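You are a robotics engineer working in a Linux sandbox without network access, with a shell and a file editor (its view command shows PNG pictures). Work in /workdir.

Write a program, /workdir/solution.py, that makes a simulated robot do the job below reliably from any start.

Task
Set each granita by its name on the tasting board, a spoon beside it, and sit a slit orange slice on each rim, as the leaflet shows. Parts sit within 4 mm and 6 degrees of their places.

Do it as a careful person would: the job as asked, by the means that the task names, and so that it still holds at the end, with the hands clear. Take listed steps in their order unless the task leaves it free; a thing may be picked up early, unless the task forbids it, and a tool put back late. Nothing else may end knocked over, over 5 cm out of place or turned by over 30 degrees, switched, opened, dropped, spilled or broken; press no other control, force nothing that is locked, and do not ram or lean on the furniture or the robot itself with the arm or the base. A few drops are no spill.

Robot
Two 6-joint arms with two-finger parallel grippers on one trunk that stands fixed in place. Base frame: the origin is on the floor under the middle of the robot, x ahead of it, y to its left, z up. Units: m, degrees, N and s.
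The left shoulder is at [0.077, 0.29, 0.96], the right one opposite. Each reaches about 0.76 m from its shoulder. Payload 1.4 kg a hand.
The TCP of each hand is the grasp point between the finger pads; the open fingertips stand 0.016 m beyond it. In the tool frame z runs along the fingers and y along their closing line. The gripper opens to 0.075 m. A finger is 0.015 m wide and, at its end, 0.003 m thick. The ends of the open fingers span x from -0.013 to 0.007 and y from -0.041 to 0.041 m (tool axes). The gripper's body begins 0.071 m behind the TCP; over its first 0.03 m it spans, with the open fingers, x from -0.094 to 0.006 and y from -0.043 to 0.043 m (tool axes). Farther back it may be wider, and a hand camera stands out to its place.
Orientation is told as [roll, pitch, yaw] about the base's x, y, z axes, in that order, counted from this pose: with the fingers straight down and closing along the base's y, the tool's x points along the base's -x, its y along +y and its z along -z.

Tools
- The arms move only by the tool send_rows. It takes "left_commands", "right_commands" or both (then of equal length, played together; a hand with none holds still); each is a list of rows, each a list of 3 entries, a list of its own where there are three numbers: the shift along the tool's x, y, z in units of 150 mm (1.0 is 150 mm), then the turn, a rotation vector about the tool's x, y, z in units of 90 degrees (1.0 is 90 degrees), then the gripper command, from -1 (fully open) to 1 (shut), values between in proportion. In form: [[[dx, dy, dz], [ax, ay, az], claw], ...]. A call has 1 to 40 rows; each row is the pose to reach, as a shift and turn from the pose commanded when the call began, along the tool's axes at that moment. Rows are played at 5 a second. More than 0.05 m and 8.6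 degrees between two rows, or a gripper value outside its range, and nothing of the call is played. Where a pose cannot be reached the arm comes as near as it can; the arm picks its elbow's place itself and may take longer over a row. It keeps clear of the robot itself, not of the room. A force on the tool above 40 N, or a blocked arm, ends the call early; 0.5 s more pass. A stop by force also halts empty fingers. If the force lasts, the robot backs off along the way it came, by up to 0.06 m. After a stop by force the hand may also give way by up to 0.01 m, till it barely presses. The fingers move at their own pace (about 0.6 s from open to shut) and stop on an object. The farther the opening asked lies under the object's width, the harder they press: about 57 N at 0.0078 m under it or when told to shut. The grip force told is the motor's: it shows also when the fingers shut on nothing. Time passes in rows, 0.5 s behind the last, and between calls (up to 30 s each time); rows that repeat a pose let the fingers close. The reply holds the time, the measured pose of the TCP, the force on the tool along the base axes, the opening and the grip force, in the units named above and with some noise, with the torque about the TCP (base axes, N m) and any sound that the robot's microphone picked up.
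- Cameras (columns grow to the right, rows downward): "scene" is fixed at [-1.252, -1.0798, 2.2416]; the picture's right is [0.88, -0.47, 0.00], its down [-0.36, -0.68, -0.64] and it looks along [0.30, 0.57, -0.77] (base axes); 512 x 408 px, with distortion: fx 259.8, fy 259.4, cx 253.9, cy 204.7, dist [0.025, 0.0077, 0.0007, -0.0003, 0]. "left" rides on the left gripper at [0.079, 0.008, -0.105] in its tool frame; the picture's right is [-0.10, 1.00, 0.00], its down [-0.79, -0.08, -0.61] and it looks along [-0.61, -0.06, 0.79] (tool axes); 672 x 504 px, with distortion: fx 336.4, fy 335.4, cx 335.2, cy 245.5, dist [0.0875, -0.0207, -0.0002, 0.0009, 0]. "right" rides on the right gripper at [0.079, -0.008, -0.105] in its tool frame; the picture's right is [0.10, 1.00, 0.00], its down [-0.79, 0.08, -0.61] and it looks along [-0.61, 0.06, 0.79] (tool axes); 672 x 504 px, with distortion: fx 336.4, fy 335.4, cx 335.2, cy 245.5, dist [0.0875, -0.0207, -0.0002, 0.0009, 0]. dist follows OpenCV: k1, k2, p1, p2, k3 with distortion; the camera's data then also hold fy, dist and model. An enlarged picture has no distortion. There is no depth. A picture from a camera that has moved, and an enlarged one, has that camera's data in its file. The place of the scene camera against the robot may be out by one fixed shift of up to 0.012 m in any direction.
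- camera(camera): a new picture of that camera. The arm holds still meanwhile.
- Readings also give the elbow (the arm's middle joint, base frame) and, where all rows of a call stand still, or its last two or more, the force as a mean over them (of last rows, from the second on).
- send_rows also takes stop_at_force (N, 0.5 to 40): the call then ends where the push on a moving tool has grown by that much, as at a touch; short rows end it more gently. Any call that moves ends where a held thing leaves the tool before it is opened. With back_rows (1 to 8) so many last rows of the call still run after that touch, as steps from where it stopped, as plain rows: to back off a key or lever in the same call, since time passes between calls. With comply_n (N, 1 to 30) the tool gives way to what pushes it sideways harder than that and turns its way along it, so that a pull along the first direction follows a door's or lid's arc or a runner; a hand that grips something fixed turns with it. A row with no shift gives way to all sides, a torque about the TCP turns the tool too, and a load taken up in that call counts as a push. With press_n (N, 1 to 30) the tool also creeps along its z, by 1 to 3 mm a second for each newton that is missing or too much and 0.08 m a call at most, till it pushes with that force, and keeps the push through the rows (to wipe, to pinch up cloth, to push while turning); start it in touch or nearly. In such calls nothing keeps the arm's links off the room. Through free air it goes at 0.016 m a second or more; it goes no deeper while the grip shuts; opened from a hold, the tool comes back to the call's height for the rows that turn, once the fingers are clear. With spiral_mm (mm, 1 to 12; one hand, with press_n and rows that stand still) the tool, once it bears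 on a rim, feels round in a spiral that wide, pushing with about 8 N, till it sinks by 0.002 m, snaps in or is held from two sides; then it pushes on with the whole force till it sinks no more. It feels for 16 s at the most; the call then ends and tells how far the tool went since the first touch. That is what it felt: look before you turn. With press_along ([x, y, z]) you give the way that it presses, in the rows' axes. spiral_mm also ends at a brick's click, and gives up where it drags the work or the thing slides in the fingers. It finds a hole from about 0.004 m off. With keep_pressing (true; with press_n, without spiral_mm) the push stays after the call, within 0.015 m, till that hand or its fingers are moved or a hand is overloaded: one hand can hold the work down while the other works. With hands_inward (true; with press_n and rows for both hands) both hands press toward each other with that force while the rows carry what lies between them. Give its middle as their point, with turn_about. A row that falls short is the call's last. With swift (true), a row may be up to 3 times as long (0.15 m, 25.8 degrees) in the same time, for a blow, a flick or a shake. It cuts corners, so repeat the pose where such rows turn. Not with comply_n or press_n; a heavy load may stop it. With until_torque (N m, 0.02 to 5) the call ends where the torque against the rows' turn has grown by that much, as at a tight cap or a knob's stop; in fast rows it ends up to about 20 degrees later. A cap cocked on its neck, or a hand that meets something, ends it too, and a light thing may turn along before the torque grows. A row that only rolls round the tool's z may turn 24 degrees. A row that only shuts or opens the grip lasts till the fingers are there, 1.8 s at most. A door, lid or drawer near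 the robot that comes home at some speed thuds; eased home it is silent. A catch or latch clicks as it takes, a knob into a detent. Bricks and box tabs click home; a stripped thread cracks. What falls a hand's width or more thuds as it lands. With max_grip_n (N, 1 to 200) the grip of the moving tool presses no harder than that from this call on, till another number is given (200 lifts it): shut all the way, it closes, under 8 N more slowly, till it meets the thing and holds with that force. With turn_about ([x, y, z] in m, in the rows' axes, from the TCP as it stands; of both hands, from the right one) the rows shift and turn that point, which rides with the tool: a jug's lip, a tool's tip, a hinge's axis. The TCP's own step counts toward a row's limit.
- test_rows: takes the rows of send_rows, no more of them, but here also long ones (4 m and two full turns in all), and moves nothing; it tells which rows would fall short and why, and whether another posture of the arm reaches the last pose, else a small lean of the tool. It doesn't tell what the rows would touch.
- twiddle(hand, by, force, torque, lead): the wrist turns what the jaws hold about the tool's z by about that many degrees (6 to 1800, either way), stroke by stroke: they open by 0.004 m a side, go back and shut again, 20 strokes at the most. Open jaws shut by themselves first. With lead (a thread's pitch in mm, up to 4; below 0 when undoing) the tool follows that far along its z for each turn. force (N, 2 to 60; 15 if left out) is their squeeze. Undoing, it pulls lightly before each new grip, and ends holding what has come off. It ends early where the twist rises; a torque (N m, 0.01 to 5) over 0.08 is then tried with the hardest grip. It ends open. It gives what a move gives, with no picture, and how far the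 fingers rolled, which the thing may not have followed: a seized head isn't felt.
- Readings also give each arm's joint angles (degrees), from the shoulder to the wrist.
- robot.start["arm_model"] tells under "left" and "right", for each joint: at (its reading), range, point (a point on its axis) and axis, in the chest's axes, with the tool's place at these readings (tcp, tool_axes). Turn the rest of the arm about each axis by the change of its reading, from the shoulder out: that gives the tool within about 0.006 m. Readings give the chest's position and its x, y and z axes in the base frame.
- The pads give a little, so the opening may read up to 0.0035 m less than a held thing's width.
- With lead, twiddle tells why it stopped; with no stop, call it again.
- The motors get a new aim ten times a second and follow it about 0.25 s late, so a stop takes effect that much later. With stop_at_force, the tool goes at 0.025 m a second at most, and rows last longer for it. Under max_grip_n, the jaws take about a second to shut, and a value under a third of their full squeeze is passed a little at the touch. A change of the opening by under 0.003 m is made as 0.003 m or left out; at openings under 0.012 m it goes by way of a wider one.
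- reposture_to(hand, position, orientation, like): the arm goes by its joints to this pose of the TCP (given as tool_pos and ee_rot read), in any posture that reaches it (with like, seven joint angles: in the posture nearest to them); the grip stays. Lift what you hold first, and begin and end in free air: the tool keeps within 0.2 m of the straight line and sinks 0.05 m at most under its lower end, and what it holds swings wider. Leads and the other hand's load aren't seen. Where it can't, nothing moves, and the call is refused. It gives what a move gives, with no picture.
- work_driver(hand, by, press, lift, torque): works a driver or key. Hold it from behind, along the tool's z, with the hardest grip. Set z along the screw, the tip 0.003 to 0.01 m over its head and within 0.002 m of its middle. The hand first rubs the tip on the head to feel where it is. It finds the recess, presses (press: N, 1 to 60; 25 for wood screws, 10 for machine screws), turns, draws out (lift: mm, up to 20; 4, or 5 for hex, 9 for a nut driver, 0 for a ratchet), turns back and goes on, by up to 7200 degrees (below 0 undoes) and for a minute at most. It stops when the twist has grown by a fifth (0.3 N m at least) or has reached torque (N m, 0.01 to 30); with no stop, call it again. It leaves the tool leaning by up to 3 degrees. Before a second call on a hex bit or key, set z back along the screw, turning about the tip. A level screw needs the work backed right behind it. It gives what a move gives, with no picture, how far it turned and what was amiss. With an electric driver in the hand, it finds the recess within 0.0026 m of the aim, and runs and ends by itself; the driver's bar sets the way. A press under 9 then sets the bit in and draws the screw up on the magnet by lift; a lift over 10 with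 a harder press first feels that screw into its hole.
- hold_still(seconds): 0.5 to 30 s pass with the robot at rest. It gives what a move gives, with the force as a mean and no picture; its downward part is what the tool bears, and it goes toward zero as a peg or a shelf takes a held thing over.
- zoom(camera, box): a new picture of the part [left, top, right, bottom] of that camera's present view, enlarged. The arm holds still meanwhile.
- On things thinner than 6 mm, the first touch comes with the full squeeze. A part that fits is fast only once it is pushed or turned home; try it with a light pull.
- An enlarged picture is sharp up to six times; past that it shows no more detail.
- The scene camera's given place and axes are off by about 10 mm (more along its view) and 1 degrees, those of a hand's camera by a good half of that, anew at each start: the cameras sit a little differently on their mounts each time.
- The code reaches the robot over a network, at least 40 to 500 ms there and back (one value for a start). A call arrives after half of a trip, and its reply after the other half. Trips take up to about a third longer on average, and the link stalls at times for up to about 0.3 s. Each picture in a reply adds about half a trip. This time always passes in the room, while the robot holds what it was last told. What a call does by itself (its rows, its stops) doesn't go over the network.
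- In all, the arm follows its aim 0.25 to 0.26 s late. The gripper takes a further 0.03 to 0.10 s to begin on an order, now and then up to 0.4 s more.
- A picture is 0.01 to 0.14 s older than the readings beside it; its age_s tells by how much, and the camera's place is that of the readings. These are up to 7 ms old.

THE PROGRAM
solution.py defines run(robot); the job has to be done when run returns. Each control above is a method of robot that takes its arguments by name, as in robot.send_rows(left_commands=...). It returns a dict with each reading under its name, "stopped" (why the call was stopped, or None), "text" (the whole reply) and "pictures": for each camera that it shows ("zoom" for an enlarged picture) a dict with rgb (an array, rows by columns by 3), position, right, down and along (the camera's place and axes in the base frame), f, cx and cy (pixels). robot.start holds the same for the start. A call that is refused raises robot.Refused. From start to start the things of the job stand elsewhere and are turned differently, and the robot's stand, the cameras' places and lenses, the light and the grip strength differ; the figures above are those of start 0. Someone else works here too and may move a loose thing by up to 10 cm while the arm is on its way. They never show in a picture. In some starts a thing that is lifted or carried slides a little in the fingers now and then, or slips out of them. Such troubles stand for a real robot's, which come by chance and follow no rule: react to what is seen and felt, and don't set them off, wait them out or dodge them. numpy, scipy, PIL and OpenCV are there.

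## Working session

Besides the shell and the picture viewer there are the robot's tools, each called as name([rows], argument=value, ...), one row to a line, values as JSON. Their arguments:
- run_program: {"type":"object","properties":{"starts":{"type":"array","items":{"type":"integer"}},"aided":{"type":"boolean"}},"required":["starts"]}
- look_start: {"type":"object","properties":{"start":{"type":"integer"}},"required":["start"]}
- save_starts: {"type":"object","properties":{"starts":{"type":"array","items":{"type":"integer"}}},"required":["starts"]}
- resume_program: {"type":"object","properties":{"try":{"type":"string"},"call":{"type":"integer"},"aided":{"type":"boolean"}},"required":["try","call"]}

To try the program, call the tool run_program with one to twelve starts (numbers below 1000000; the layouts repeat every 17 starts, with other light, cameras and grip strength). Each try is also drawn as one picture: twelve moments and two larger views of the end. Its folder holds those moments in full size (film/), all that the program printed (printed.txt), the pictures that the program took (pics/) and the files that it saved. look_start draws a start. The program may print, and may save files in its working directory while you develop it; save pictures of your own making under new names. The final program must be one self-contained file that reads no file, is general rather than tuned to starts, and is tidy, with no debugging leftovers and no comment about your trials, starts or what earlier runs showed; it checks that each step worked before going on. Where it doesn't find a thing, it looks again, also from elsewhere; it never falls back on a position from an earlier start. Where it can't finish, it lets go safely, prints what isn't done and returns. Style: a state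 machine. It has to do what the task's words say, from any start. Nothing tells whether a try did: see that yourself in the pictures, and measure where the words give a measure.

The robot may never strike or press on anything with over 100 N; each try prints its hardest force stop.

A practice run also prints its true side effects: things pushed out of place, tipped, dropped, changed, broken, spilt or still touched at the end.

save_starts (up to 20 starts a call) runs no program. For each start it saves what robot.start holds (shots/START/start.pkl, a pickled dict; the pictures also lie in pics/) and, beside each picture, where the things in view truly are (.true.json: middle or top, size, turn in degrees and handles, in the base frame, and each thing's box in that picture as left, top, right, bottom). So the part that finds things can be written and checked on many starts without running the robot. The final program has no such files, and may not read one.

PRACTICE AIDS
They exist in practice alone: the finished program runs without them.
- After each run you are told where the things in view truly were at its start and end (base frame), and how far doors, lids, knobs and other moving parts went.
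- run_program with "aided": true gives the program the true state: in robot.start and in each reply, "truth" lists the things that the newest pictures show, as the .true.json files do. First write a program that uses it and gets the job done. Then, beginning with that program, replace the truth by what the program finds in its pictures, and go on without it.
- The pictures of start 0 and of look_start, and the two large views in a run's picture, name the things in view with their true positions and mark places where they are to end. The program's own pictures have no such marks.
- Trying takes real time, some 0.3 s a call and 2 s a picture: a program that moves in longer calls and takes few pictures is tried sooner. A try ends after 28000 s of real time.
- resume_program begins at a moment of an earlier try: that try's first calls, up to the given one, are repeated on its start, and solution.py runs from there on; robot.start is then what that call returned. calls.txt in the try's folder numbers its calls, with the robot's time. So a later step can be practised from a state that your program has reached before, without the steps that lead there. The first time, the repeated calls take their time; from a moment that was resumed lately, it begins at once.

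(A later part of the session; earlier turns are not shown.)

run_program(starts=[51,52,53,54,55,56,57,58,59,60,61,62], aided=true)

```text
start 51: the program ran to its end; ended at 2061 s after 1134 calls; force stops 0; side effects: none; picture: runs/017_start51/film.png
truly, at the start (base frame, m): tasting board middle [0.637, -0.107, 0.759], turned -90.0 degrees; tasting spoon middle [0.468, -0.172, 0.768], turned 174.0 degrees; passion fruit granita middle [0.484, -0.437, 0.803], turned -123.0 degrees; slit orange slice middle [0.486, 0.105, 0.781], turned 74.0 degrees; tasting spoon middle [0.464, -0.212, 0.768], turned 174.0 degrees; raspberry granita middle [0.629, 0.364, 0.803], turned 86.0 degrees; slit orange slice middle [0.477, 0.07, 0.781], turned 74.0 degrees; tasting spoon middle [0.46, -0.252, 0.768], turned 174.0 degrees; mint granita middle [0.725, -0.45, 0.803], turned -148.0 degrees; slit orange slice middle [0.467, 0.036, 0.781], turned 74.0 degrees; tasting spoon middle [0.456, -0.291, 0.768], turned 174.0 degrees; coffee granita middle [0.602, 0.201, 0.803], turned -167.0 degrees; garnish rail middle [0.472, 0.054, 0.767], turned -106.0 degrees; spoon rest middle [0.462, -0.232, 0.757], turned -96.0 degrees; orange slice middle [0.47, -0.733, 0.767], turned -90.0 degrees
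truly, at the end (base frame, m): tasting board middle [0.637, -0.107, 0.759], turned -90.0 degrees; tasting spoon middle [0.636, 0.034, 0.768], turned -179.0 degrees; passion fruit granita middle [0.653, 0.09, 0.817], turned -52.0 degrees; slit orange slice middle [0.658, -0.105, 0.847], turned -90.0 degrees; tasting spoon middle [0.637, -0.197, 0.768], turned -179.0 degrees; raspberry granita middle [0.654, -0.024, 0.817], turned 73.0 degrees; slit orange slice middle [0.657, 0.012, 0.847], turned -100.0 degrees; tasting spoon middle [0.64, -0.315, 0.768], turned -180.0 degrees; mint granita middle [0.655, -0.142, 0.817], turned -128.0 degrees; slit orange slice middle [0.656, 0.127, 0.847], turned -89.0 degrees; tasting spoon middle [0.636, -0.082, 0.768], turned -180.0 degrees; coffee granita middle [0.655, -0.257, 0.817], turned 134.0 degrees; slit orange slice middle [0.656, -0.22, 0.847], turned -98.0 degrees; label middle [0.531, 0.575, 0.826], turned -90.0 degrees; spoon rest middle [0.462, -0.232, 0.757], turned -96.0 degrees
truly, parts that move: gift box right inner wall turns from 90 (shut) to 0 (open) degrees: -0 at the start, -0 to -0 on the way, -0 at the end; gift box right wall top turns from 90 (shut) to 0 (open) degrees: -0 at the start, -0 to -0 on the way, -0 at the end; gift box right outer wall turns from 90 (shut) to 0 (open) degrees: -0 at the start, -0 to -0 on the way, -0 at the end; gift box right lid wing turns from 90 (shut) to 0 (open) degrees: 0 at the start, 0 to 0 on the way, 0 at the end; gift box right front ear turns from 90 (shut) to 0 (open) degrees: -0 at the start, -0 to -0 on the way, -0 at the end
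Setback: a glass is not where it was expected
The tasting board is set.

start 52: the program ran to its end; ended at 1102 s after 539 calls; force stops 0; side effects: none; picture: runs/017_start52/film.png
truly, at the start (base frame, m): tasting board middle [0.469, -0.211, 0.759], turned -134.0 degrees; tasting spoon middle [0.296, -0.07, 0.756], turned 121.0 degrees; passion fruit granita middle [0.101, -0.496, 0.803], turned 172.0 degrees; slit orange slice middle [0.456, 0.036, 0.781], turned 32.0 degrees; tasting spoon middle [0.283, -0.15, 0.768], turned 136.0 degrees; raspberry granita middle [0.732, 0.011, 0.803], turned 74.0 degrees; slit orange slice middle [0.426, 0.016, 0.781], turned 32.0 degrees; tasting spoon middle [0.255, -0.179, 0.768], turned 136.0 degrees; mint granita middle [0.353, -0.558, 0.803], turned -172.0 degrees; slit orange slice middle [0.395, -0.003, 0.781], turned 32.0 degrees; tasting spoon middle [0.227, -0.208, 0.768], turned 136.0 degrees; coffee granita middle [0.67, 0.134, 0.803], turned 120.0 degrees; slit orange slice middle [0.365, -0.022, 0.781], turned 32.0 degrees; spoon rest middle [0.269, -0.165, 0.757], turned -134.0 degrees; garnish rail middle [0.412, 0.008, 0.767], turned -148.0 degrees; leaflet middle [0.605, -0.38, 0.883], turned -136.0 degrees
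truly, at the end (base frame, m): tasting board middle [0.469, -0.211, 0.759], turned -134.0 degrees; tasting spoon middle [0.569, -0.108, 0.768], turned 136.0 degrees; passion fruit granita middle [0.376, -0.33, 0.817], turned -68.0 degrees; slit orange slice middle [0.456, 0.036, 0.781], turned 32.0 degrees; tasting spoon middle [0.325, -0.358, 0.768], turned 136.0 degrees; raspberry granita middle [0.538, -0.165, 0.817], turned 70.0 degrees; slit orange slice middle [0.426, 0.016, 0.781], turned 32.0 degrees; tasting spoon middle [0.486, -0.192, 0.768], turned 136.0 degrees; mint granita middle [0.458, -0.247, 0.817], turned -120.0 degrees; slit orange slice middle [0.395, -0.003, 0.781], turned 32.0 degrees; tasting spoon middle [0.406, -0.275, 0.768], turned 136.0 degrees; coffee granita middle [0.67, 0.134, 0.803], turned 120.0 degrees; slit orange slice middle [0.365, -0.022, 0.781], turned 32.0 degrees; spoon rest middle [0.269, -0.165, 0.757], turned -134.0 degrees; leaflet middle [0.605, -0.38, 0.883], turned -136.0 degrees
truly, parts that move: gift box right inner wall turns from 90 (shut) to 0 (open) degrees: -0 at the start, -0 to -0 on the way, -0 at the end; gift box right wall top turns from 90 (shut) to 0 (open) degrees: -0 at the start, -0 to -0 on the way, -0 at the end
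Not done: the passion fruit glass, the passion fruit slice, the raspberry slice, the mint slice, the coffee slice

start 53: the program ran to its end; ended at 2236 s after 1110 calls; force stops 0; side effects: none; picture: runs/017_start53/film.png
truly, at the start (base frame, m): tasting board middle [0.629, -0.065, 0.759], turned -89.0 degrees; tasting spoon middle [0.436, -0.143, 0.76], turned -150.0 degrees; passion fruit granita middle [0.441, -0.434, 0.803], turned -144.0 degrees; slit orange slice middle [0.51, 0.158, 0.781], turned 87.0 degrees; tasting spoon middle [0.465, -0.203, 0.768], turned 179.0 degrees; raspberry granita middle [0.708, 0.282, 0.803], turned -126.0 degrees; slit orange slice middle [0.508, 0.122, 0.781], turned 87.0 degrees; tasting spoon middle [0.464, -0.243, 0.768], turned 179.0 degrees; mint granita middle [0.672, -0.492, 0.803], turned -120.0 degrees; slit orange slice middle [0.507, 0.086, 0.781], turned 87.0 degrees; tasting spoon middle [0.463, -0.283, 0.768], turned 179.0 degrees; coffee granita middle [0.515, 0.349, 0.803], turned 162.0 degrees; garnish rail middle [0.508, 0.106, 0.767], turned -93.0 degrees; spoon rest middle [0.464, -0.223, 0.757], turned -91.0 degrees
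truly, at the end (base frame, m): tasting board middle [0.628, -0.065, 0.759], turned -89.0 degrees; tasting spoon middle [0.632, -0.154, 0.768], turned -179.0 degrees; passion fruit granita middle [0.642, 0.133, 0.817], turned 19.0 degrees; slit orange slice middle [0.647, -0.061, 0.847], turned -91.0 degrees; tasting spoon middle [0.625, 0.076, 0.768], turned -179.0 degrees; raspberry granita middle [0.644, 0.018, 0.817], turned -152.0 degrees; slit orange slice middle [0.644, 0.169, 0.847], turned -94.0 degrees; tasting spoon middle [0.626, -0.038, 0.768], turned -179.0 degrees; mint granita middle [0.646, -0.098, 0.817], turned -99.0 degrees; slit orange slice middle [0.645, 0.054, 0.847], turned -99.0 degrees; tasting spoon middle [0.632, -0.271, 0.768], turned -179.0 degrees; coffee granita middle [0.649, -0.215, 0.817], turned 152.0 degrees; slit orange slice middle [0.651, -0.178, 0.847], turned -95.0 degrees; label middle [0.531, 0.575, 0.826], turned -90.0 degrees; spoon rest middle [0.464, -0.223, 0.757], turned -91.0 degrees; label feeder middle [0.557, 0.575, 0.787], turned -90.0 degrees
truly, parts that move: gift box right inner wall turns from 90 (shut) to 0 (open) degrees: -0 at the start, -0 to -0 on the way, -0 at the end; gift box right outer wall turns from 90 (shut) to 0 (open) degrees: -0 at the start, -0 to -0 on the way, -0 at the end; gift box right lid wing turns from 90 (shut) to 0 (open) degrees: 0 at the start, 0 to 0 on the way, 0 at the end
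Setback: the board is not where it was seen
Setback: a glass is not where it was expected
The tasting board is set.

start 54: the program ran to its end; ended at 1947 s after 1050 calls; force stops 0; side effects: none; picture: runs/017_start54/film.png
truly, at the start (base frame, m): tasting board middle [0.688, -0.113, 0.759], turned -87.0 degrees; tasting spoon middle [0.509, -0.145, 0.768], turned -170.0 degrees; passion fruit granita middle [0.485, -0.463, 0.803], turned -99.0 degrees; slit orange slice middle [0.486, 0.036, 0.781], turned 86.0 degrees; tasting spoon middle [0.515, -0.185, 0.768], turned -170.0 degrees; raspberry granita middle [0.656, 0.213, 0.803], turned -109.0 degrees; slit orange slice middle [0.484, 0.0, 0.781], turned 86.0 degrees; tasting spoon middle [0.522, -0.224, 0.768], turned -170.0 degrees; mint granita middle [0.712, -0.479, 0.803], turned -134.0 degrees; slit orange slice middle [0.482, -0.036, 0.781], turned 86.0 degrees; tasting spoon middle [0.559, -0.388, 0.754], turned -93.0 degrees; coffee granita middle [0.53, 0.223, 0.803], turned 63.0 degrees; slit orange slice middle [0.48, -0.072, 0.781], turned 86.0 degrees; garnish rail middle [0.483, -0.016, 0.767], turned -94.0 degrees
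truly, at the end (base frame, m): tasting board middle [0.688, -0.113, 0.759], turned -87.0 degrees; tasting spoon middle [0.699, -0.319, 0.768], turned -177.0 degrees; passion fruit granita middle [0.694, 0.085, 0.817], turned -64.0 degrees; slit orange slice middle [0.696, 0.122, 0.847], turned -87.0 degrees; tasting spoon middle [0.693, -0.206, 0.768], turned -177.0 degrees; raspberry granita middle [0.7, -0.03, 0.817], turned -129.0 degrees; slit orange slice middle [0.702, 0.007, 0.847], turned -92.0 degrees; tasting spoon middle [0.686, -0.089, 0.768], turned -177.0 degrees; mint granita middle [0.706, -0.146, 0.817], turned -118.0 degrees; slit orange slice middle [0.707, -0.109, 0.847], turned -96.0 degrees; tasting spoon middle [0.681, 0.028, 0.768], turned -177.0 degrees; coffee granita middle [0.713, -0.263, 0.817], turned 13.0 degrees; slit orange slice middle [0.714, -0.226, 0.847], turned -85.0 degrees; label middle [0.58, 0.525, 0.826], turned -90.0 degrees
truly, parts that move: gift box right inner wall turns from 90 (shut) to 0 (open) degrees: -0 at the start, -0 to -0 on the way, -0 at the end; gift box right wall top turns from 90 (shut) to 0 (open) degrees: -0 at the start, -0 to -0 on the way, -0 at the end; gift box right front ear turns from 90 (shut) to 0 (open) degrees: -0 at the start, -0 to -0 on the way, -0 at the end
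Setback: a glass cannot be set down the way it is held
Setback: a glass cannot be set down the way it is held
Setback: a glass cannot be set down the way it is held
The tasting board is set.

start 55: the program ran to its end; ended at 2506 s after 1382 calls; force stops 0; side effects: none; picture: runs/017_start55/film.png
truly, at the start (base frame, m): tasting board middle [0.64, -0.105, 0.759], turned -90.0 degrees; tasting spoon middle [0.477, -0.155, 0.768], turned 169.0 degrees; passion fruit granita middle [0.469, -0.471, 0.803], turned -171.0 degrees; slit orange slice middle [0.472, 0.074, 0.781], turned 85.0 degrees; tasting spoon middle [0.469, -0.195, 0.768], turned 169.0 degrees; raspberry granita middle [0.615, 0.251, 0.803], turned -95.0 degrees; slit orange slice middle [0.469, 0.039, 0.781], turned 85.0 degrees; tasting spoon middle [0.462, -0.234, 0.768], turned 169.0 degrees; mint granita middle [0.69, -0.438, 0.803], turned 147.0 degrees; slit orange slice middle [0.466, 0.003, 0.781], turned 85.0 degrees; tasting spoon middle [0.455, -0.273, 0.768], turned 169.0 degrees; coffee granita middle [0.475, 0.252, 0.803], turned 73.0 degrees; slit orange slice middle [0.462, -0.033, 0.781], turned 85.0 degrees; spoon rest middle [0.466, -0.214, 0.757], turned -101.0 degrees; garnish rail middle [0.468, 0.022, 0.767], turned -95.0 degrees
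truly, at the end (base frame, m): tasting board middle [0.641, -0.106, 0.759], turned -90.0 degrees; tasting spoon middle [0.641, 0.034, 0.768], turned 179.0 degrees; passion fruit granita middle [0.659, 0.091, 0.817], turned -54.0 degrees; slit orange slice middle [0.605, -0.031, 0.769], turned -179.0 degrees; tasting spoon middle [0.641, -0.313, 0.768], turned 180.0 degrees; raspberry granita middle [0.66, -0.025, 0.817], turned -141.0 degrees; slit orange slice middle [0.663, 0.127, 0.847], turned -117.0 degrees; tasting spoon middle [0.639, -0.197, 0.768], turned 180.0 degrees; mint granita middle [0.658, -0.139, 0.817], turned -174.0 degrees; slit orange slice middle [0.661, -0.102, 0.847], turned -91.0 degrees; tasting spoon middle [0.641, -0.08, 0.768], turned 180.0 degrees; coffee granita middle [0.657, -0.257, 0.817], turned 6.0 degrees; slit orange slice middle [0.603, 0.063, 0.769], turned -85.0 degrees; garnish rail middle [0.468, 0.022, 0.767], turned -96.0 degrees; leaflet middle [0.842, -0.07, 0.883], turned -90.0 degrees; spoon rest middle [0.466, -0.214, 0.757], turned -101.0 degrees
truly, parts that move: gift box right inner wall turns from 90 (shut) to 0 (open) degrees: -0 at the start, -0 to -0 on the way, -0 at the end; gift box right outer wall turns from 90 (shut) to 0 (open) degrees: -0 at the start, -0 to -0 on the way, -0 at the end
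Setback: the way is beyond the right arm's reach
Setback: the way is beyond the right arm's reach
Setback: the way is beyond the right arm's reach
Setback: the way is beyond the right arm's reach
Setback: the way is beyond the right arm's reach
Setback: a slice is not where it was expected
Setback: a slice is not where it was expected
CAPPED take_stock slice 10

start 56: the program ran to its end; ended at 2457 s after 1223 calls; force stops 0; side effects: none; picture: runs/017_start56/film.png
truly, at the start (base frame, m): tasting board middle [0.643, -0.163, 0.759], turned -89.0 degrees; tasting spoon middle [0.454, -0.211, 0.768], turned -170.0 degrees; passion fruit granita middle [0.455, -0.469, 0.803], turned -58.0 degrees; slit orange slice middle [0.47, 0.013, 0.781], turned 106.0 degrees; tasting spoon middle [0.461, -0.251, 0.768], turned -170.0 degrees; raspberry granita middle [0.741, 0.226, 0.803], turned -13.0 degrees; slit orange slice middle [0.48, -0.022, 0.781], turned 106.0 degrees; tasting spoon middle [0.468, -0.29, 0.768], turned -170.0 degrees; mint granita middle [0.57, -0.481, 0.803], turned 166.0 degrees; slit orange slice middle [0.49, -0.056, 0.781], turned 106.0 degrees; tasting spoon middle [0.477, -0.348, 0.76], turned 162.0 degrees; coffee granita middle [0.6, 0.226, 0.803], turned -147.0 degrees; slit orange slice middle [0.5, -0.091, 0.781], turned 106.0 degrees; spoon rest middle [0.464, -0.27, 0.757], turned -80.0 degrees; garnish rail middle [0.485, -0.037, 0.767], turned -74.0 degrees
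truly, at the end (base frame, m): tasting board middle [0.643, -0.164, 0.759], turned -89.0 degrees; tasting spoon middle [0.644, -0.136, 0.768], turned -179.0 degrees; passion fruit granita middle [0.657, 0.034, 0.817], turned 2.0 degrees; tasting spoon middle [0.646, -0.254, 0.768], turned -179.0 degrees; raspberry granita middle [0.661, -0.082, 0.817], turned 54.0 degrees; tasting spoon middle [0.647, -0.369, 0.768], turned -179.0 degrees; mint granita middle [0.661, -0.197, 0.817], turned -164.0 degrees; slit orange slice middle [0.647, -0.28, 0.847], turned -61.0 degrees; tasting spoon middle [0.641, -0.023, 0.768], turned -179.0 degrees; coffee granita middle [0.664, -0.312, 0.817], turned 157.0 degrees; slit orange slice middle [0.635, -0.171, 0.847], turned -47.0 degrees; label middle [0.531, 0.525, 0.826], turned -90.0 degrees; spoon rest middle [0.465, -0.27, 0.757], turned -80.0 degrees; label feeder middle [0.557, 0.525, 0.787], turned -90.0 degrees
truly, parts that move: gift box right inner wall turns from 90 (shut) to 0 (open) degrees: -0 at the start, -0 to -0 on the way, -0 at the end; gift box right wall top turns from 90 (shut) to 0 (open) degrees: -0 at the start, -0 to -0 on the way, -0 at the end
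Setback: the fingers do not get down to a glass
Not done: the raspberry slice, the mint slice, the coffee slice

start 57: the program ran to its end; ended at 2073 s after 1021 calls; force stops 0; side effects: flight slice2 is still touched; picture: runs/017_start57/film.png
truly, at the start (base frame, m): tasting board middle [0.643, -0.071, 0.759], turned -89.0 degrees; tasting spoon middle [0.47, -0.101, 0.768], turned 176.0 degrees; passion fruit granita middle [0.456, -0.367, 0.803], turned -124.0 degrees; slit orange slice middle [0.52, 0.08, 0.781], turned 69.0 degrees; tasting spoon middle [0.468, -0.141, 0.768], turned 176.0 degrees; raspberry granita middle [0.686, 0.345, 0.803], turned 79.0 degrees; slit orange slice middle [0.507, 0.046, 0.781], turned 69.0 degrees; tasting spoon middle [0.465, -0.18, 0.768], turned 176.0 degrees; mint granita middle [0.575, -0.404, 0.803], turned -87.0 degrees; slit orange slice middle [0.495, 0.012, 0.781], turned 69.0 degrees; tasting spoon middle [0.426, -0.229, 0.762], turned -172.0 degrees; coffee granita middle [0.472, 0.265, 0.803], turned 19.0 degrees; slit orange slice middle [0.482, -0.021, 0.781], turned 69.0 degrees; spoon rest middle [0.466, -0.161, 0.757], turned -94.0 degrees; label middle [0.53, 0.575, 0.826], turned -90.0 degrees; garnish rail middle [0.502, 0.031, 0.767], turned -111.0 degrees
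truly, at the end (base frame, m): tasting board middle [0.643, -0.071, 0.759], turned -89.0 degrees; tasting spoon middle [0.64, 0.07, 0.768], turned -179.0 degrees; passion fruit granita middle [0.657, 0.127, 0.817], turned -73.0 degrees; tasting spoon middle [0.646, -0.161, 0.768], turned -179.0 degrees; raspberry granita middle [0.66, 0.01, 0.817], turned 79.0 degrees; slit orange slice middle [0.658, 0.157, 0.906], turned 3.0 degrees; tasting spoon middle [0.643, -0.045, 0.768], turned -179.0 degrees; mint granita middle [0.66, -0.105, 0.817], turned -64.0 degrees; slit orange slice middle [0.662, 0.047, 0.847], turned -94.0 degrees; tasting spoon middle [0.646, -0.277, 0.768], turned -179.0 degrees; coffee granita middle [0.662, -0.22, 0.817], turned -38.0 degrees; garnish rail middle [0.503, 0.03, 0.767], turned -112.0 degrees; leaflet middle [0.836, -0.069, 0.883], turned -91.0 degrees; spoon rest middle [0.467, -0.16, 0.757], turned -93.0 degrees; label middle [0.53, 0.575, 0.826], turned -90.0 degrees; label feeder middle [0.557, 0.575, 0.787], turned -90.0 degrees
truly, parts that move: gift box right inner wall turns from 90 (shut) to 0 (open) degrees: -0 at the start, -0 to -0 on the way, -0 at the end; gift box right outer wall turns from 90 (shut) to 0 (open) degrees: -0 at the start, -0 to -0 on the way, -0 at the end; gift box right lid wing turns from 90 (shut) to 0 (open) degrees: 0 at the start, 0 to 0 on the way, 0 at the end
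Setback: the right arm was stopped: stopped in row 7 (right hand): the held thing left the tool; the commanded pose is now the measured one
Setback: the way is beyond the right arm's reach
Setback: the right arm was stopped: stopped in row 4 (right hand): the arm was blocked; the commanded pose is now the measured one
Setback: the fingers do not get down to a glass
Setback: the fingers do not get down to a glass
Setback: the left arm did not get where it was sent
Setback: the left arm did not get where it was sent
Setback: the left arm did not get where it was sent
Setback: the left arm did not get where it was sent
Setback: row 1 steps farther than a row can; nothing moved
Setback: the left arm has no free way
Setback: the left arm has no free way
Setback: the left arm has no free way
Setback: the left arm has no free way
Setback: the left arm has no free way
Setback: the left arm has no free way
Setback: row 1 steps farther than a row can; nothing moved
Not done: the passion fruit slice, the mint slice, the coffee slice

start 58: the program ran to its end; ended at 1920 s after 1060 calls; force stops 0; side effects: none; picture: runs/017_start58/film.png
truly, at the start (base frame, m): tasting board middle [0.645, -0.056, 0.759], turned -90.0 degrees; tasting spoon middle [0.487, -0.043, 0.754], turned 174.0 degrees; passion fruit granita middle [0.523, -0.365, 0.803], turned -101.0 degrees; slit orange slice middle [0.446, 0.134, 0.781], turned 115.0 degrees; tasting spoon middle [0.475, -0.159, 0.768], turned 164.0 degrees; raspberry granita middle [0.759, 0.31, 0.803], turned 14.0 degrees; slit orange slice middle [0.462, 0.101, 0.781], turned 115.0 degrees; tasting spoon middle [0.464, -0.197, 0.768], turned 164.0 degrees; mint granita middle [0.767, -0.402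, 0.803], turned -146.0 degrees; slit orange slice middle [0.477, 0.069, 0.781], turned 115.0 degrees; tasting spoon middle [0.453, -0.236, 0.768], turned 164.0 degrees; coffee granita middle [0.589, 0.284, 0.803], turned 133.0 degrees; slit orange slice middle [0.492, 0.036, 0.781], turned 115.0 degrees; garnish rail middle [0.468, 0.087, 0.767], turned -65.0 degrees; spoon rest middle [0.469, -0.178, 0.757], turned -106.0 degrees; orange slice middle [0.47, -0.733, 0.767], turned -90.0 degrees
truly, at the end (base frame, m): tasting board middle [0.645, -0.056, 0.759], turned -90.0 degrees; tasting spoon middle [0.644, 0.087, 0.768], turned -179.0 degrees; passion fruit granita middle [0.661, 0.144, 0.817], turned 92.0 degrees; slit orange slice middle [0.634, -0.184, 0.847], turned 166.0 degrees; tasting spoon middle [0.646, -0.144, 0.768], turned 180.0 degrees; raspberry granita middle [0.661, 0.027, 0.817], turned -7.0 degrees; slit orange slice middle [0.647, -0.058, 0.847], turned -64.0 degrees; tasting spoon middle [0.644, -0.031, 0.768], turned -180.0 degrees; mint granita middle [0.663, -0.091, 0.817], turned -132.0 degrees; tasting spoon middle [0.646, -0.26, 0.768], turned 180.0 degrees; coffee granita middle [0.663, -0.205, 0.817], turned 92.0 degrees; slit orange slice middle [0.65, 0.061, 0.847], turned 109.0 degrees; label middle [0.531, 0.575, 0.826], turned -90.0 degrees; label feeder middle [0.557, 0.575, 0.787], turned -90.0 degrees
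truly, parts that move: gift box right inner wall turns from 90 (shut) to 0 (open) degrees: -0 at the start, -0 to -0 on the way, -0 at the end; gift box right outer wall turns from 90 (shut) to 0 (open) degrees: -0 at the start, -0 to -0 on the way, -0 at the end; gift box right wall top turns from 90 (shut) to 0 (open) degrees: -0 at the start, -0 to -0 on the way, -0 at the end; gift box right back ear turns from 90 (shut) to 0 (open) degrees: 0 at the start, 0 to 0 on the way, 0 at the end; gift box right lid wing turns from 90 (shut) to 0 (open) degrees: 0 at the start, 0 to 0 on the way, 0 at the end; gift box right front ear turns from 90 (shut) to 0 (open) degrees: -0 at the start, -0 to -0 on the way, -0 at the end
Not done: the passion fruit slice, the raspberry slice, the mint slice, the coffee slice

start 59: the program ran to its end; ended at 1820 s after 936 calls; force stops 0; side effects: none; picture: runs/017_start59/film.png
truly, at the start (base frame, m): tasting board middle [0.648, -0.105, 0.759], turned -89.0 degrees; tasting spoon middle [0.469, -0.159, 0.768], turned 179.0 degrees; passion fruit granita middle [0.52, -0.45, 0.803], turned 9.0 degrees; slit orange slice middle [0.521, 0.097, 0.781], turned 54.0 degrees; tasting spoon middle [0.469, -0.199, 0.768], turned 179.0 degrees; raspberry granita middle [0.606, 0.283, 0.803], turned 49.0 degrees; slit orange slice middle [0.5, 0.068, 0.781], turned 54.0 degrees; tasting spoon middle [0.468, -0.239, 0.768], turned 179.0 degrees; mint granita middle [0.657, -0.427, 0.803], turned -83.0 degrees; slit orange slice middle [0.478, 0.039, 0.781], turned 54.0 degrees; tasting spoon middle [0.467, -0.279, 0.768], turned 179.0 degrees; coffee granita middle [0.46, 0.234, 0.803], turned 125.0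 degrees; slit orange slice middle [0.457, 0.01, 0.781], turned 54.0 degrees; garnish rail middle [0.49, 0.054, 0.767], turned -126.0 degrees; spoon rest middle [0.468, -0.219, 0.757], turned -91.0 degrees; orange slice middle [0.47, -0.732, 0.767], turned -90.0 degrees
truly, at the end (base frame, m): tasting board middle [0.648, -0.105, 0.759], turned -89.0 degrees; tasting spoon middle [0.647, 0.036, 0.768], turned -178.0 degrees; passion fruit granita middle [0.66, 0.093, 0.817], turned 66.0 degrees; slit orange slice middle [0.663, 0.129, 0.847], turned -92.0 degrees; tasting spoon middle [0.651, -0.197, 0.768], turned -179.0 degrees; raspberry granita middle [0.663, -0.021, 0.817], turned 36.0 degrees; slit orange slice middle [0.669, -0.101, 0.847], turned -101.0 degrees; tasting spoon middle [0.654, -0.311, 0.768], turned -178.0 degrees; mint granita middle [0.666, -0.137, 0.817], turned -33.0 degrees; slit orange slice middle [0.665, 0.015, 0.847], turned -91.0 degrees; tasting spoon middle [0.649, -0.078, 0.768], turned -179.0 degrees; coffee granita middle [0.668, -0.254, 0.817], turned 70.0 degrees; slit orange slice middle [0.672, -0.218, 0.847], turned -99.0 degrees; label middle [0.53, 0.575, 0.826], turned -90.0 degrees; spoon rest middle [0.468, -0.219, 0.757], turned -91.0 degrees
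truly, parts that move: gift box right inner wall turns from 90 (shut) to 0 (open) degrees: -0 at the start, -0 to -0 on the way, -0 at the end
The tasting board is set.

start 60: the program ran to its end; ended at 2641 s after 1278 calls; force stops 0; side effects: none; picture: runs/017_start60/film.png
truly, at the start (base frame, m): tasting board middle [0.638, -0.062, 0.759], turned -88.0 degrees; tasting spoon middle [0.437, -0.11, 0.763], turned 30.0 degrees; passion fruit granita middle [0.512, -0.44, 0.803], turned 17.0 degrees; slit orange slice middle [0.484, 0.074, 0.781], turned 91.0 degrees; tasting spoon middle [0.456, -0.169, 0.768], turned -174.0 degrees; raspberry granita middle [0.72, 0.285, 0.803], turned -81.0 degrees; slit orange slice middle [0.484, 0.038, 0.781], turned 91.0 degrees; tasting spoon middle [0.46, -0.208, 0.768], turned -174.0 degrees; mint granita middle [0.748, -0.407, 0.803], turned 40.0 degrees; slit orange slice middle [0.485, 0.002, 0.781], turned 91.0 degrees; tasting spoon middle [0.465, -0.248, 0.768], turned -174.0 degrees; coffee granita middle [0.513, 0.283, 0.803], turned -133.0 degrees; slit orange slice middle [0.485, -0.034, 0.781], turned 91.0 degrees; garnish rail middle [0.484, 0.021, 0.767], turned -89.0 degrees; orange slice middle [0.47, -0.733, 0.767], turned -90.0 degrees; spoon rest middle [0.458, -0.189, 0.757], turned -84.0 degrees
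truly, at the end (base frame, m): tasting board middle [0.639, -0.062, 0.759], turned -88.0 degrees; tasting spoon middle [0.64, -0.151, 0.768], turned -177.0 degrees; passion fruit granita middle [0.651, 0.135, 0.817], turned 155.0 degrees; slit orange slice middle [0.622, 0.089, 0.772], turned -91.0 degrees; tasting spoon middle [0.634, 0.08, 0.768], turned -178.0 degrees; raspberry granita middle [0.655, 0.02, 0.817], turned -105.0 degrees; slit orange slice middle [0.652, 0.172, 0.847], turned -93.0 degrees; tasting spoon middle [0.64, -0.034, 0.768], turned -177.0 degrees; mint granita middle [0.659, -0.095, 0.817], turned 66.0 degrees; tasting spoon middle [0.645, -0.269, 0.768], turned -178.0 degrees; coffee granita middle [0.661, -0.213, 0.817], turned 172.0 degrees; slit orange slice middle [0.485, -0.034, 0.781], turned -180.0 degrees; garnish rail middle [0.484, 0.021, 0.767], turned -89.0 degrees; spoon rest middle [0.458, -0.188, 0.757], turned -84.0 degrees; leaflet middle [0.836, -0.107, 0.883], turned -90.0 degrees
truly, parts that move: gift box right inner wall turns from 90 (shut) to 0 (open) degrees: -0 at the start, -0 to -0 on the way, -0 at the end; gift box right wall top turns from 90 (shut) to 0 (open) degrees: -0 at the start, -0 to -0 on the way, -0 at the end; gift box right outer wall turns from 90 (shut) to 0 (open) degrees: -0 at the start, -0 to -0 on the way, -0 at the end; gift box right front ear turns from 90 (shut) to 0 (open) degrees: -0 at the start, -0 to -0 on the way, -0 at the end; gift box right back ear turns from 90 (shut) to 0 (open) degrees: 0 at the start, 0 to 0 on the way, 0 at the end
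Setback: the fingers do not get down to a spoon
Setback: a slice is not where it was expected
Setback: a slice is not where it was expected
Setback: a slice is not where it was expected
CAPPED pick slice 9

start 61: the program ran to its end; ended at 2032 s after 1053 calls; force stops 0; side effects: flight slice3 is still touched; picture: runs/017_start61/film.png
truly, at the start (base frame, m): tasting board middle [0.692, 0.011, 0.759], turned -90.0 degrees; tasting spoon middle [0.507, -0.056, 0.758], turned 128.0 degrees; passion fruit granita middle [0.502, -0.44, 0.803], turned 50.0 degrees; slit orange slice middle [0.531, 0.145, 0.781], turned 66.0 degrees; tasting spoon middle [0.512, -0.125, 0.768], turned 171.0 degrees; raspberry granita middle [0.7, 0.361, 0.803], turned -96.0 degrees; slit orange slice middle [0.517, 0.112, 0.781], turned 66.0 degrees; tasting spoon middle [0.505, -0.164, 0.768], turned 171.0 degrees; mint granita middle [0.733, -0.311, 0.803], turned -7.0 degrees; slit orange slice middle [0.503, 0.079, 0.781], turned 66.0 degrees; tasting spoon middle [0.499, -0.204, 0.768], turned 171.0 degrees; coffee granita middle [0.6, 0.368, 0.803], turned 3.0 degrees; slit orange slice middle [0.488, 0.046, 0.781], turned 66.0 degrees; garnish rail middle [0.51, 0.097, 0.767], turned -114.0 degrees; spoon rest middle [0.508, -0.145, 0.757], turned -99.0 degrees; orange slice middle [0.52, -0.682, 0.767], turned -90.0 degrees
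truly, at the end (base frame, m): tasting board middle [0.692, 0.01, 0.759], turned -90.0 degrees; tasting spoon middle [0.692, -0.083, 0.768], turned -180.0 degrees; passion fruit granita middle [0.71, 0.208, 0.817], turned 141.0 degrees; raspberry granita middle [0.71, 0.091, 0.817], turned -108.0 degrees; tasting spoon middle [0.691, 0.035, 0.768], turned 180.0 degrees; mint granita middle [0.711, -0.024, 0.817], turned 48.0 degrees; slit orange slice middle [0.716, 0.22, 0.903], turned 3.0 degrees; tasting spoon middle [0.69, -0.196, 0.768], turned 180.0 degrees; coffee granita middle [0.709, -0.141, 0.817], turned -39.0 degrees; garnish rail middle [0.511, 0.097, 0.767], turned -113.0 degrees; leaflet middle [0.891, -0.021, 0.883], turned -90.0 degrees; label middle [0.58, 0.625, 0.826], turned -90.0 degrees; label feeder middle [0.607, 0.625, 0.787], turned -90.0 degrees
truly, parts that move: gift box right inner wall turns from 90 (shut) to 0 (open) degrees: -0 at the start, -0 to -0 on the way, -0 at the end; gift box right outer wall turns from 90 (shut) to 0 (open) degrees: -0 at the start, -0 to -0 on the way, -0 at the end; gift box right wall top turns from 90 (shut) to 0 (open) degrees: -0 at the start, -0 to -0 on the way, -0 at the end; gift box right back ear turns from 90 (shut) to 0 (open) degrees: 0 at the start, 0 to 0 on the way, 0 at the end; gift box right front ear turns from 90 (shut) to 0 (open) degrees: -0 at the start, -0 to -0 on the way, -0 at the end
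Setback: the left arm was stopped: stopped in row 7 (left hand): the held thing left the tool; the commanded pose is now the measured one
Setback: a glass cannot be set down the way it is held
Setback: a glass cannot be set down the way it is held
Setback: a glass cannot be set down the way it is held
Setback: the way is beyond the left arm's reach
Setback: the way is beyond the left arm's reach
Setback: the way is beyond the left arm's reach
Setback: the way is beyond the left arm's reach
Setback: the way is beyond the left arm's reach
Setback: the right arm was stopped: stopped in row 10 (right hand): the arm was blocked; the commanded pose is now the measured one
Setback: the right arm was stopped: stopped in row 4 (right hand): the arm was blocked; the commanded pose is now the measured one
Setback: the left arm did not get where it was sent
Setback: the left arm did not get where it was sent
Setback: the left arm did not get where it was sent
Setback: the left arm did not get where it was sent
Setback: row 1 steps farther than a row can; nothing moved
Setback: row 1 steps farther than a row can; nothing moved
Not done: the passion fruit slice, the raspberry slice, the mint slice, the coffee slice

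start 62: the program ran to its end; ended at 2797 s after 1275 calls; force stops 0; side effects: none; picture: runs/017_start62/film.png
truly, at the start (base frame, m): tasting board middle [0.687, -0.001, 0.759], turned -90.0 degrees; tasting spoon middle [0.504, -0.12, 0.759], turned -14.0 degrees; passion fruit granita middle [0.489, -0.38, 0.803], turned -21.0 degrees; slit orange slice middle [0.505, 0.137, 0.781], turned 108.0 degrees; tasting spoon middle [0.53, -0.188, 0.768], turned 178.0 degrees; raspberry granita middle [0.787, 0.331, 0.803], turned 171.0 degrees; slit orange slice middle [0.516, 0.103, 0.781], turned 108.0 degrees; tasting spoon middle [0.529, -0.228, 0.768], turned 178.0 degrees; mint granita middle [0.706, -0.335, 0.803], turned 152.0 degrees; slit orange slice middle [0.527, 0.068, 0.781], turned 108.0 degrees; tasting spoon middle [0.527, -0.268, 0.768], turned 178.0 degrees; coffee granita middle [0.609, 0.308, 0.803], turned -87.0 degrees; slit orange slice middle [0.538, 0.034, 0.781], turned 108.0 degrees; garnish rail middle [0.521, 0.087, 0.767], turned -72.0 degrees; orange slice middle [0.52, -0.682, 0.767], turned -90.0 degrees; spoon rest middle [0.529, -0.208, 0.757], turned -92.0 degrees
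truly, at the end (base frame, m): tasting board middle [0.687, -0.001, 0.759], turned -90.0 degrees; tasting spoon middle [0.687, 0.141, 0.768], turned -180.0 degrees; passion fruit granita middle [0.702, 0.197, 0.817], turned 26.0 degrees; slit orange slice middle [0.708, 0.0, 0.847], turned -102.0 degrees; tasting spoon middle [0.689, -0.207, 0.768], turned -180.0 degrees; raspberry granita middle [0.704, 0.082, 0.817], turned 117.0 degrees; slit orange slice middle [0.706, 0.233, 0.847], turned -102.0 degrees; tasting spoon middle [0.687, -0.09, 0.768], turned -179.0 degrees; mint granita middle [0.705, -0.036, 0.817], turned -169.0 degrees; slit orange slice middle [0.705, 0.119, 0.847], turned -85.0 degrees; tasting spoon middle [0.686, 0.023, 0.768], turned -180.0 degrees; coffee granita middle [0.705, -0.151, 0.817], turned -130.0 degrees; slit orange slice middle [0.706, -0.115, 0.847], turned -93.0 degrees; garnish rail middle [0.522, 0.087, 0.767], turned -72.0 degrees; leaflet middle [0.896, -0.049, 0.883], turned -89.0 degrees; spoon rest middle [0.53, -0.208, 0.757], turned -92.0 degrees
truly, parts that move: gift box right inner wall turns from 90 (shut) to 0 (open) degrees: -0 at the start, -0 to -0 on the way, -0 at the end; gift box right wall top turns from 90 (shut) to 0 (open) degrees: -0 at the start, -0 to -0 on the way, -0 at the end; gift box right outer wall turns from 90 (shut) to 0 (open) degrees: -0 at the start, -0 to -0 on the way, -0 at the end; gift box right back ear turns from 90 (shut) to 0 (open) degrees: 0 at the start, 0 to 0 on the way, 0 at the end; gift box right front ear turns from 90 (shut) to 0 (open) degrees: -0 at the start, -0 to -0 on the way, -0 at the end
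Setback: the left arm was stopped: stopped in row 4 (left hand): the arm was blocked; the commanded pose is now the measured one
Setback: the fingers do not get down to a glass
Setback: the right arm did not get where it was sent
Setback: the fingers do not get down to a glass
CAPPED review slice 12
```

```bash
cd /workdir && for s in 51 53 54 59 62; do echo "== $s"; grep -E "^\[|!!!|==>|MOVED|SOUND" runs/017_start$s/log.txt | sed 's/\] /]/; s/ slice/ sl/; s/ spoon/ sp/; s/ glass/ gl/' | grep -v "lift\|transfer\|choose\|put\|check" | tr '\n' ';' | sed 's/  */ /g; s/the //g; s/==> //g'; echo; done
```

```text
== 51
[0]survey ;[57]take_stock ;[101]pick sp passion fruit spoon left; passion fruit sp not done;[143]pick sp passion fruit spoon left; passion fruit sp not done;[191]pick sp passion fruit spoon left; passion fruit sp not done;[237]pick sp mint spoon right; mint sp DONE;[274]pick sp passion fruit spoon left; passion fruit sp not done;[321]pick sp passion fruit spoon left; passion fruit sp not done;[359]pick sp passion fruit spoon left; passion fruit sp DONE;[405]pick sp raspberry spoon right; raspberry sp DONE;[441]pick sp coffee spoon right; coffee sp DONE;[477]pick gl passion fruit glass right; passion fruit gl DONE; MOVED raspberry granita [ 78. -12. 0.];!!! Setback('a gl is not where it was expected');[524]recover gl;[524]take_stock gl;[570]pick gl raspberry glass left; raspberry gl DONE;[627]pick gl mint glass right; mint gl DONE;[668]take_stock gl;[711]pick gl coffee glass right; coffee gl DONE;[762]pick sl passion fruit slice left; passion fruit sl not done;[815]push sl; passion fruit sl DONE;[858]pick sl coffee slice right; coffee sl not done;[901]push sl; coffee sl DONE;[929]pick sl raspberry slice left; raspberry sl not done;[967]push sl; raspberry sl DONE;[1002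]pick sl mint slice left; mint sl not done;[1048]push sl; mint sl DONE;[1073]review sl;[1133]finish sl;
== 53
[0]survey ;[57]take_stock ; MOVED mint granita [-95. 29. 0.];[93]pick sp passion fruit spoon right;!!! Setback('board is not where it was seen');[111]recover sp; passion fruit sp DONE;[137]pick sp raspberry spoon right; raspberry sp DONE;[174]pick sp mint spoon right; mint sp DONE;[210]pick sp coffee spoon right; coffee sp DONE;[247]pick gl raspberry glass left; raspberry gl not done;[292]pick gl passion fruit glass right; passion fruit gl DONE;!!! Setback('a gl is not where it was expected');[346]recover gl;[346]take_stock gl;[395]pick gl coffee glass right; coffee gl DONE;[440]pick gl raspberry glass left; raspberry gl DONE;[490]pick gl mint glass right; mint gl DONE;[533]pick sl passion fruit slice left; passion fruit sl not done;[579]push sl; passion fruit sl not done;[604]push sl;[604]turn sl; passion fruit sl not done;[635]push sl; passion fruit sl not done;[659]push sl;[659]turn sl; passion fruit sl not done;[686]push sl; passion fruit sl not done;[712]push sl;[712]turn sl; passion fruit sl not done;[737]push sl; MOVED passion fruit granita [-3. -1. 0.]; passion fruit sl DONE;[768]pick sl raspberry slice left; raspberry sl not done;[812]push sl; raspberry sl DONE;[846]pick sl mint slice left; mint sl not done;[886]push sl; mint sl DONE;[916]pick sl coffee slice right; coffee sl not done;[972]push sl; coffee sl not done;[1000]push sl;[1000]turn sl; coffee sl not done;[1023]push sl; coffee sl DONE;[1049]review sl;[1109]finish sl;
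== 54
[0]survey ;[57]take_stock ;[104]pick sp raspberry spoon right; raspberry sp DONE;[142]pick sp mint spoon right; mint sp DONE;[177]pick sp coffee spoon right; coffee sp DONE;[214]pick sp berth right; berth not done;[248]pick sp passion fruit spoon left; passion fruit sp DONE;[296]pick gl passion fruit glass right; passion fruit gl DONE;[342]pick gl mint glass right; mint gl DONE;[392]pick gl coffee glass right; coffee gl DONE;[440]pick gl raspberry glass left;!!! Setback('a gl cannot be set down way it is held');[460]recover gl;!!! Setback('a gl cannot be set down way it is held');[461]recover gl;!!! Setback('a gl cannot be set down way it is held');[462]recover gl; berth not done;[489]pick gl raspberry glass left; raspberry gl DONE;[540]pick sl passion fruit slice left; MOVED passion fruit granita [ 1. -3. -2.]; passion fruit sl not done;[595]push sl; passion fruit sl DONE;[637]pick sl raspberry slice left; raspberry sl not done;[681]push sl; raspberry sl DONE;[713]pick sl mint slice right; mint sl not done;[757]push sl; mint sl DONE;[791]pick sl coffee slice right; coffee sl not done;[836]push sl; coffee sl DONE;[867]review sl; raspberry sl not done;[934]push sl;[934]turn sl; raspberry sl not done;[960]push sl; raspberry sl DONE;[990]review sl;[1049]finish sl;
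== 59
[0]survey ;[58]take_stock ;[95]pick sp mint spoon right; mint sp DONE;[132]pick sp passion fruit spoon left; passion fruit sp DONE;[182]pick sp raspberry spoon right; raspberry sp DONE;[218]pick sp coffee spoon right; coffee sp DONE;[250]pick gl passion fruit glass right; passion fruit gl DONE;[297]pick gl mint glass right; mint gl DONE;[350]pick gl coffee glass right; coffee gl DONE;[401]pick gl raspberry glass left; raspberry gl DONE;[444]pick sl raspberry slice left; raspberry sl not done;[481]push sl; raspberry sl not done;[512]push sl;[512]turn sl; raspberry sl not done;[541]push sl; raspberry sl DONE;[581]pick sl passion fruit slice left; passion fruit sl not done;[628]push sl; passion fruit sl DONE;[665]pick sl mint slice left; mint sl not done;[710]push sl; mint sl not done;[740]push sl;[740]turn sl; mint sl not done;[764]push sl; mint sl DONE;[799]pick sl coffee slice right; coffee sl not done;[842]push sl; coffee sl DONE;[872]review sl;[935]finish sl;
== 62
[0]survey ;[58]take_stock ;[96]pick sp mint spoon right; mint sp DONE;[141]pick sp raspberry spoon right; raspberry sp DONE;[189]pick sp coffee spoon right; coffee sp DONE;[228]pick sp berth right; berth not done;[270]pick sp passion fruit spoon left; passion fruit sp DONE;[313]pick gl mint glass right; mint gl not done;[364]pick gl passion fruit glass left; passion fruit gl DONE;[416]pick gl mint glass left;!!! Setback('left arm was stopped: stopped in row 4 (left hand): arm was blocked; commanded pose is now measured one');[435]recover gl; mint gl not done;[474]pick gl coffee glass right; coffee gl DONE;[534]pick gl raspberry glass left; raspberry gl DONE;[584]pick gl mint glass right; mint gl DONE;[645]pick sl passion fruit slice left; passion fruit sl not done;[690]push sl; passion fruit sl DONE;[737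]pick sl raspberry slice left; raspberry sl not done;[784]push sl;[784]turn sl; raspberry sl not done;[815]push sl; raspberry sl DONE;[852]pick sl mint slice left; MOVED mint granita [-3. 5. 3.]; mint sl not done;[892]push sl; mint sl not done;[935]push sl;[935]turn sl;!!! Setback('fingers do not get down to a gl');[958]recover sl;[958]take_stock sl; mint sl not done;[999]push sl;[999]turn sl;!!! Setback('right arm did not get where it was sent');[1023]recover sl;[1023]take_stock sl; mint sl not done;[1063]push sl; mint sl DONE;[1101]pick sl coffee slice right; coffee sl not done;[1147]push sl;!!! Setback('fingers do not get down to a gl');[1172]recover sl;[1172]take_stock sl; coffee sl not done;[1215]push sl; coffee sl DONE;[1255]review sl;
```

```bash
cd /workdir && ls runs/017_start51 && cat > st.sh <<'E'
#!/bin/sh
# st.sh RUN : state sequence
grep -E "^\[|!!!|==>|MOVED|SOUND" runs/$1/log.txt | sed 's/\] /]/; s/ slice/ sl/g; s/ spoon/ sp/g; s/ glass/ gl/g; s/passion fruit/P/; s/raspberry/R/; s/mint/M/; s/coffee/C/; s/==> .* not done/-/; s/==> .* DONE/+/; s/Setback//; s/; the commanded.*//; s/pick s. the/pick/; s/pick gl the/pick/; s/ left$/ L/; s/ right$/ Rt/' | grep -v "\]lift\|transfer\|choose\|\]put\|\]check\|\]recover" | tr '\n' ' ' | sed 's/  */ /g; s/the //g'; echo
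E
chmod +x st.sh; for s in 52 55 56 57 58 60 61; do echo "== $s"; ./st.sh 017_start$s; done
```

```text
calls.txt
film
film.png
log.pkl
log.txt
pics
printed.txt
solution.py
== 52
[0]survey [58]take_stock [93]pick P sp L - [131]pick P sp Rt + [168]pick R sp Rt + [201]pick M sp Rt + [233]pick C sp Rt + [265]pick R gl Rt + [308]pick M gl Rt + [342]pick C gl Rt MOVED P granita [194. 53. 17.] MOVED P granita [ 81. 109. -4.] MOVED P granita [-3. 1. -5.] MOVED P granita [-4. 0. 0.] MOVED P granita [ 6. 1. -3.] + [369]take_stock gl [399]take_stock gl [435]take_stock gl [469]take_stock gl [505]take_stock gl [537]finish gl 
== 55
[0]survey [58]take_stock [100]pick M sp Rt + [139]pick R sp Rt - [179]pick P sp L - [221]pick P sp L + [262]pick R sp Rt - [308]pick R sp Rt + [359]pick C sp Rt + [394]pick P gl Rt !!! ("way is beyond right arm's reach") !!! ("way is beyond right arm's reach") !!! ("way is beyond right arm's reach") !!! ("way is beyond right arm's reach") !!! ("way is beyond right arm's reach") [425]take_stock gl + [485]pick C gl Rt + [533]pick R gl L + [595]pick M gl Rt + [636]pick P sl L - [708]push sl - [736]push sl [736]turn sl - [765]push sl - [797]push sl [797]turn sl - [827]push sl + [867]pick M sl L MOVED M granita [ 4. -2. 2.] MOVED M granita [-2. 4. -1.] - [925]push sl - [956]push sl [956]turn sl - [983]push sl + [1015]pick R sl L MOVED R granita [-2. 7. 4.] MOVED R granita [ 2. -6. -4.] MOVED R granita [-4. 2. -2.] !!! ('a sl is not where it was expected') - [1100]take_stock sl [1143]pick R sl L MOVED R granita [-3. 1. -2.] !!! ('a sl is not where it was expected') - [1208]take_stock sl [1245]take_stock sl [1320]take_stock sl [1349]take_stock sl [1379]take_stock sl 
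== 56
[0]survey [58]take_stock [95]pick R sp Rt + [133]pick P sp Rt - [185]pick C sp Rt + [224]pick P sp Rt + [273]pick M sp Rt - [311]pick M sp Rt + [346]pick P gl L - [396]pick R gl L + [452]pick C gl Rt + [496]pick P gl Rt + [542]pick M gl Rt + [587]pick P sl L - [633]push sl + [670]pick R sl L - [718]push sl - [743]push sl [743]turn sl - [775]push sl - [807]push sl [807]turn sl - [830]push sl !!! ('fingers do not get down to a gl') [848]take_stock sl - [888]push sl - [914]push sl [914]turn sl - [947]push sl - [979]pick C sl Rt MOVED C granita [0. 3. 0.] - [1045]pick C sl Rt - [1123]pick M sl Rt - [1174]pick M sl Rt - [1222]finish sl 
== 57
[0]survey [57]take_stock [93]pick P sp L + [150]pick R sp Rt + [187]pick M sp Rt + [225]pick C sp Rt + [261]pick P gl Rt !!! ('right arm was stopped: stopped in row 7 (right hand): held thing left tool [278]take_stock gl [321]pick P gl Rt !!! ("way is beyond right arm's reach") !!! ('right arm was stopped: stopped in row 4 (right hand): arm was blocked + [406]pick M gl Rt + [462]pick C gl Rt + [519]pick R gl L !!! ('fingers do not get down to a gl') [543]take_stock gl [586]pick R gl L + [639]pick R sl L - [707]push sl - [744]push sl MOVED R granita [-3. 2. 2.] MOVED R granita [ 3. -1. -2.] - [778]push sl [778]turn sl - [803]push sl !!! ('fingers do not get down to a gl') [828]take_stock sl - [871]push sl - [912]push sl [912]turn sl - [944]push sl + [979]pick P sl L !!! ('left arm did not get where it was sent') !!! ('left arm did not get where it was sent') !!! ('left arm did not get where it was sent') !!! ('left arm did not get where it was sent') !!! Refused('row 1 steps farther than a row can; nothing moved') [1020]take_stock sl !!! ('left arm has no free way') [1020]take_stock sl !!! ('left arm has no free way') [1020]take_stock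 sl !!! ('left arm has no free way') [1020]take_stock sl !!! ('left arm has no free way') [1020]take_stock sl !!! ('left arm has no free way') [1020]take_stock sl !!! ('left arm has no free way') [1020]finish sl !!! Refused('row 1 steps farther than a row can; nothing moved') 
== 58
[0]survey [58]take_stock [95]pick P sp L + [129]pick M sp Rt + [171]pick C sp Rt + [204]take_stock sp [243]pick R sp Rt + [275]pick R gl Rt - [321]pick P gl L + [372]pick M gl Rt + [410]pick R gl L - [458]pick C gl Rt + [500]pick R gl L + [551]pick P sl L - [603]push sl - [636]push sl [636]turn sl - [668]push sl - [690]push sl [690]turn sl - [716]push sl - [742]push sl [742]turn sl MOVED P granita [-4. 2. -2.] - [784]push sl - [816]push sl [816]turn sl - [848]pick M sl L MOVED M granita [-1. 4. 2.] MOVED M granita [ 1. -3. -2.] - [907]pick P sl L MOVED P granita [-1. 3. 1.] - [962]pick R sl L - [1008]pick C sl Rt - [1059]finish sl 
== 60
[0]survey [57]take_stock [111]pick C sp Rt + [147]pick sp berth Rt - [194]pick M sp Rt + [232]take_stock sp [275]pick P sp L + [320]pick R sp Rt - [360]pick R sp Rt !!! ('fingers do not get down to a sp') [376]take_stock sp [415]pick R sp Rt + [459]pick P gl Rt + [518]pick C gl Rt + [563]pick R gl L + [615]take_stock gl [651]pick M gl Rt + [704]pick P sl L !!! ('a sl is not where it was expected') - [754]take_stock sl [821]pick P sl L !!! ('a sl is not where it was expected') - [878]take_stock sl [961]pick P sl L - [1017]push sl - [1051]push sl [1051]turn sl - [1080]push sl - [1101]push sl [1101]turn sl - [1127]push sl + [1155]pick R sl L !!! ('a sl is not where it was expected') - [1216]take_stock sl [1276]pick R sl L 
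== 61
[0]survey [58]take_stock MOVED M granita [-46. 18. 0.] MOVED M granita [-6. 2. 0.] [96]pick R sp L !!! ('left arm was stopped: stopped in row 7 (left hand): held thing left tool [121]take_stock sp [168]pick M sp Rt - [237]pick M sp Rt - [288]pick C sp Rt - [338]pick M sp Rt - [386]pick M sp Rt + [443]pick C sp Rt + [499]pick R sp L + [549]pick P sp L + [605]pick M gl Rt - [663]pick P gl L + [714]pick M gl L !!! ('a gl cannot be set down way it is held') !!! ('a gl cannot be set down way it is held') !!! ('a gl cannot be set down way it is held') - [753]pick M gl L !!! ("way is beyond left arm's reach") !!! ("way is beyond left arm's reach") !!! ("way is beyond left arm's reach") !!! ("way is beyond left arm's reach") !!! ("way is beyond left arm's reach") [782]take_stock gl [836]pick C gl Rt !!! ('right arm was stopped: stopped in row 10 (right hand): arm was blocked + [890]pick R gl L + [957]pick M gl Rt !!! ('right arm was stopped: stopped in row 4 (right hand): arm was blocked MOVED M granita [ 3. 0. -1.] + [1021]pick P sl L !!! ('left arm did not get where it was sent') !!! ('left arm did not get where it was sent') !!! ('left arm did not get where it was sent') !!! ('left arm did not get where it was sent') !!! Refused('row 1 steps farther than a row can; nothing moved') [1052]finish sl !!! Refused('row 1 steps farther than a row can; nothing moved') 
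```

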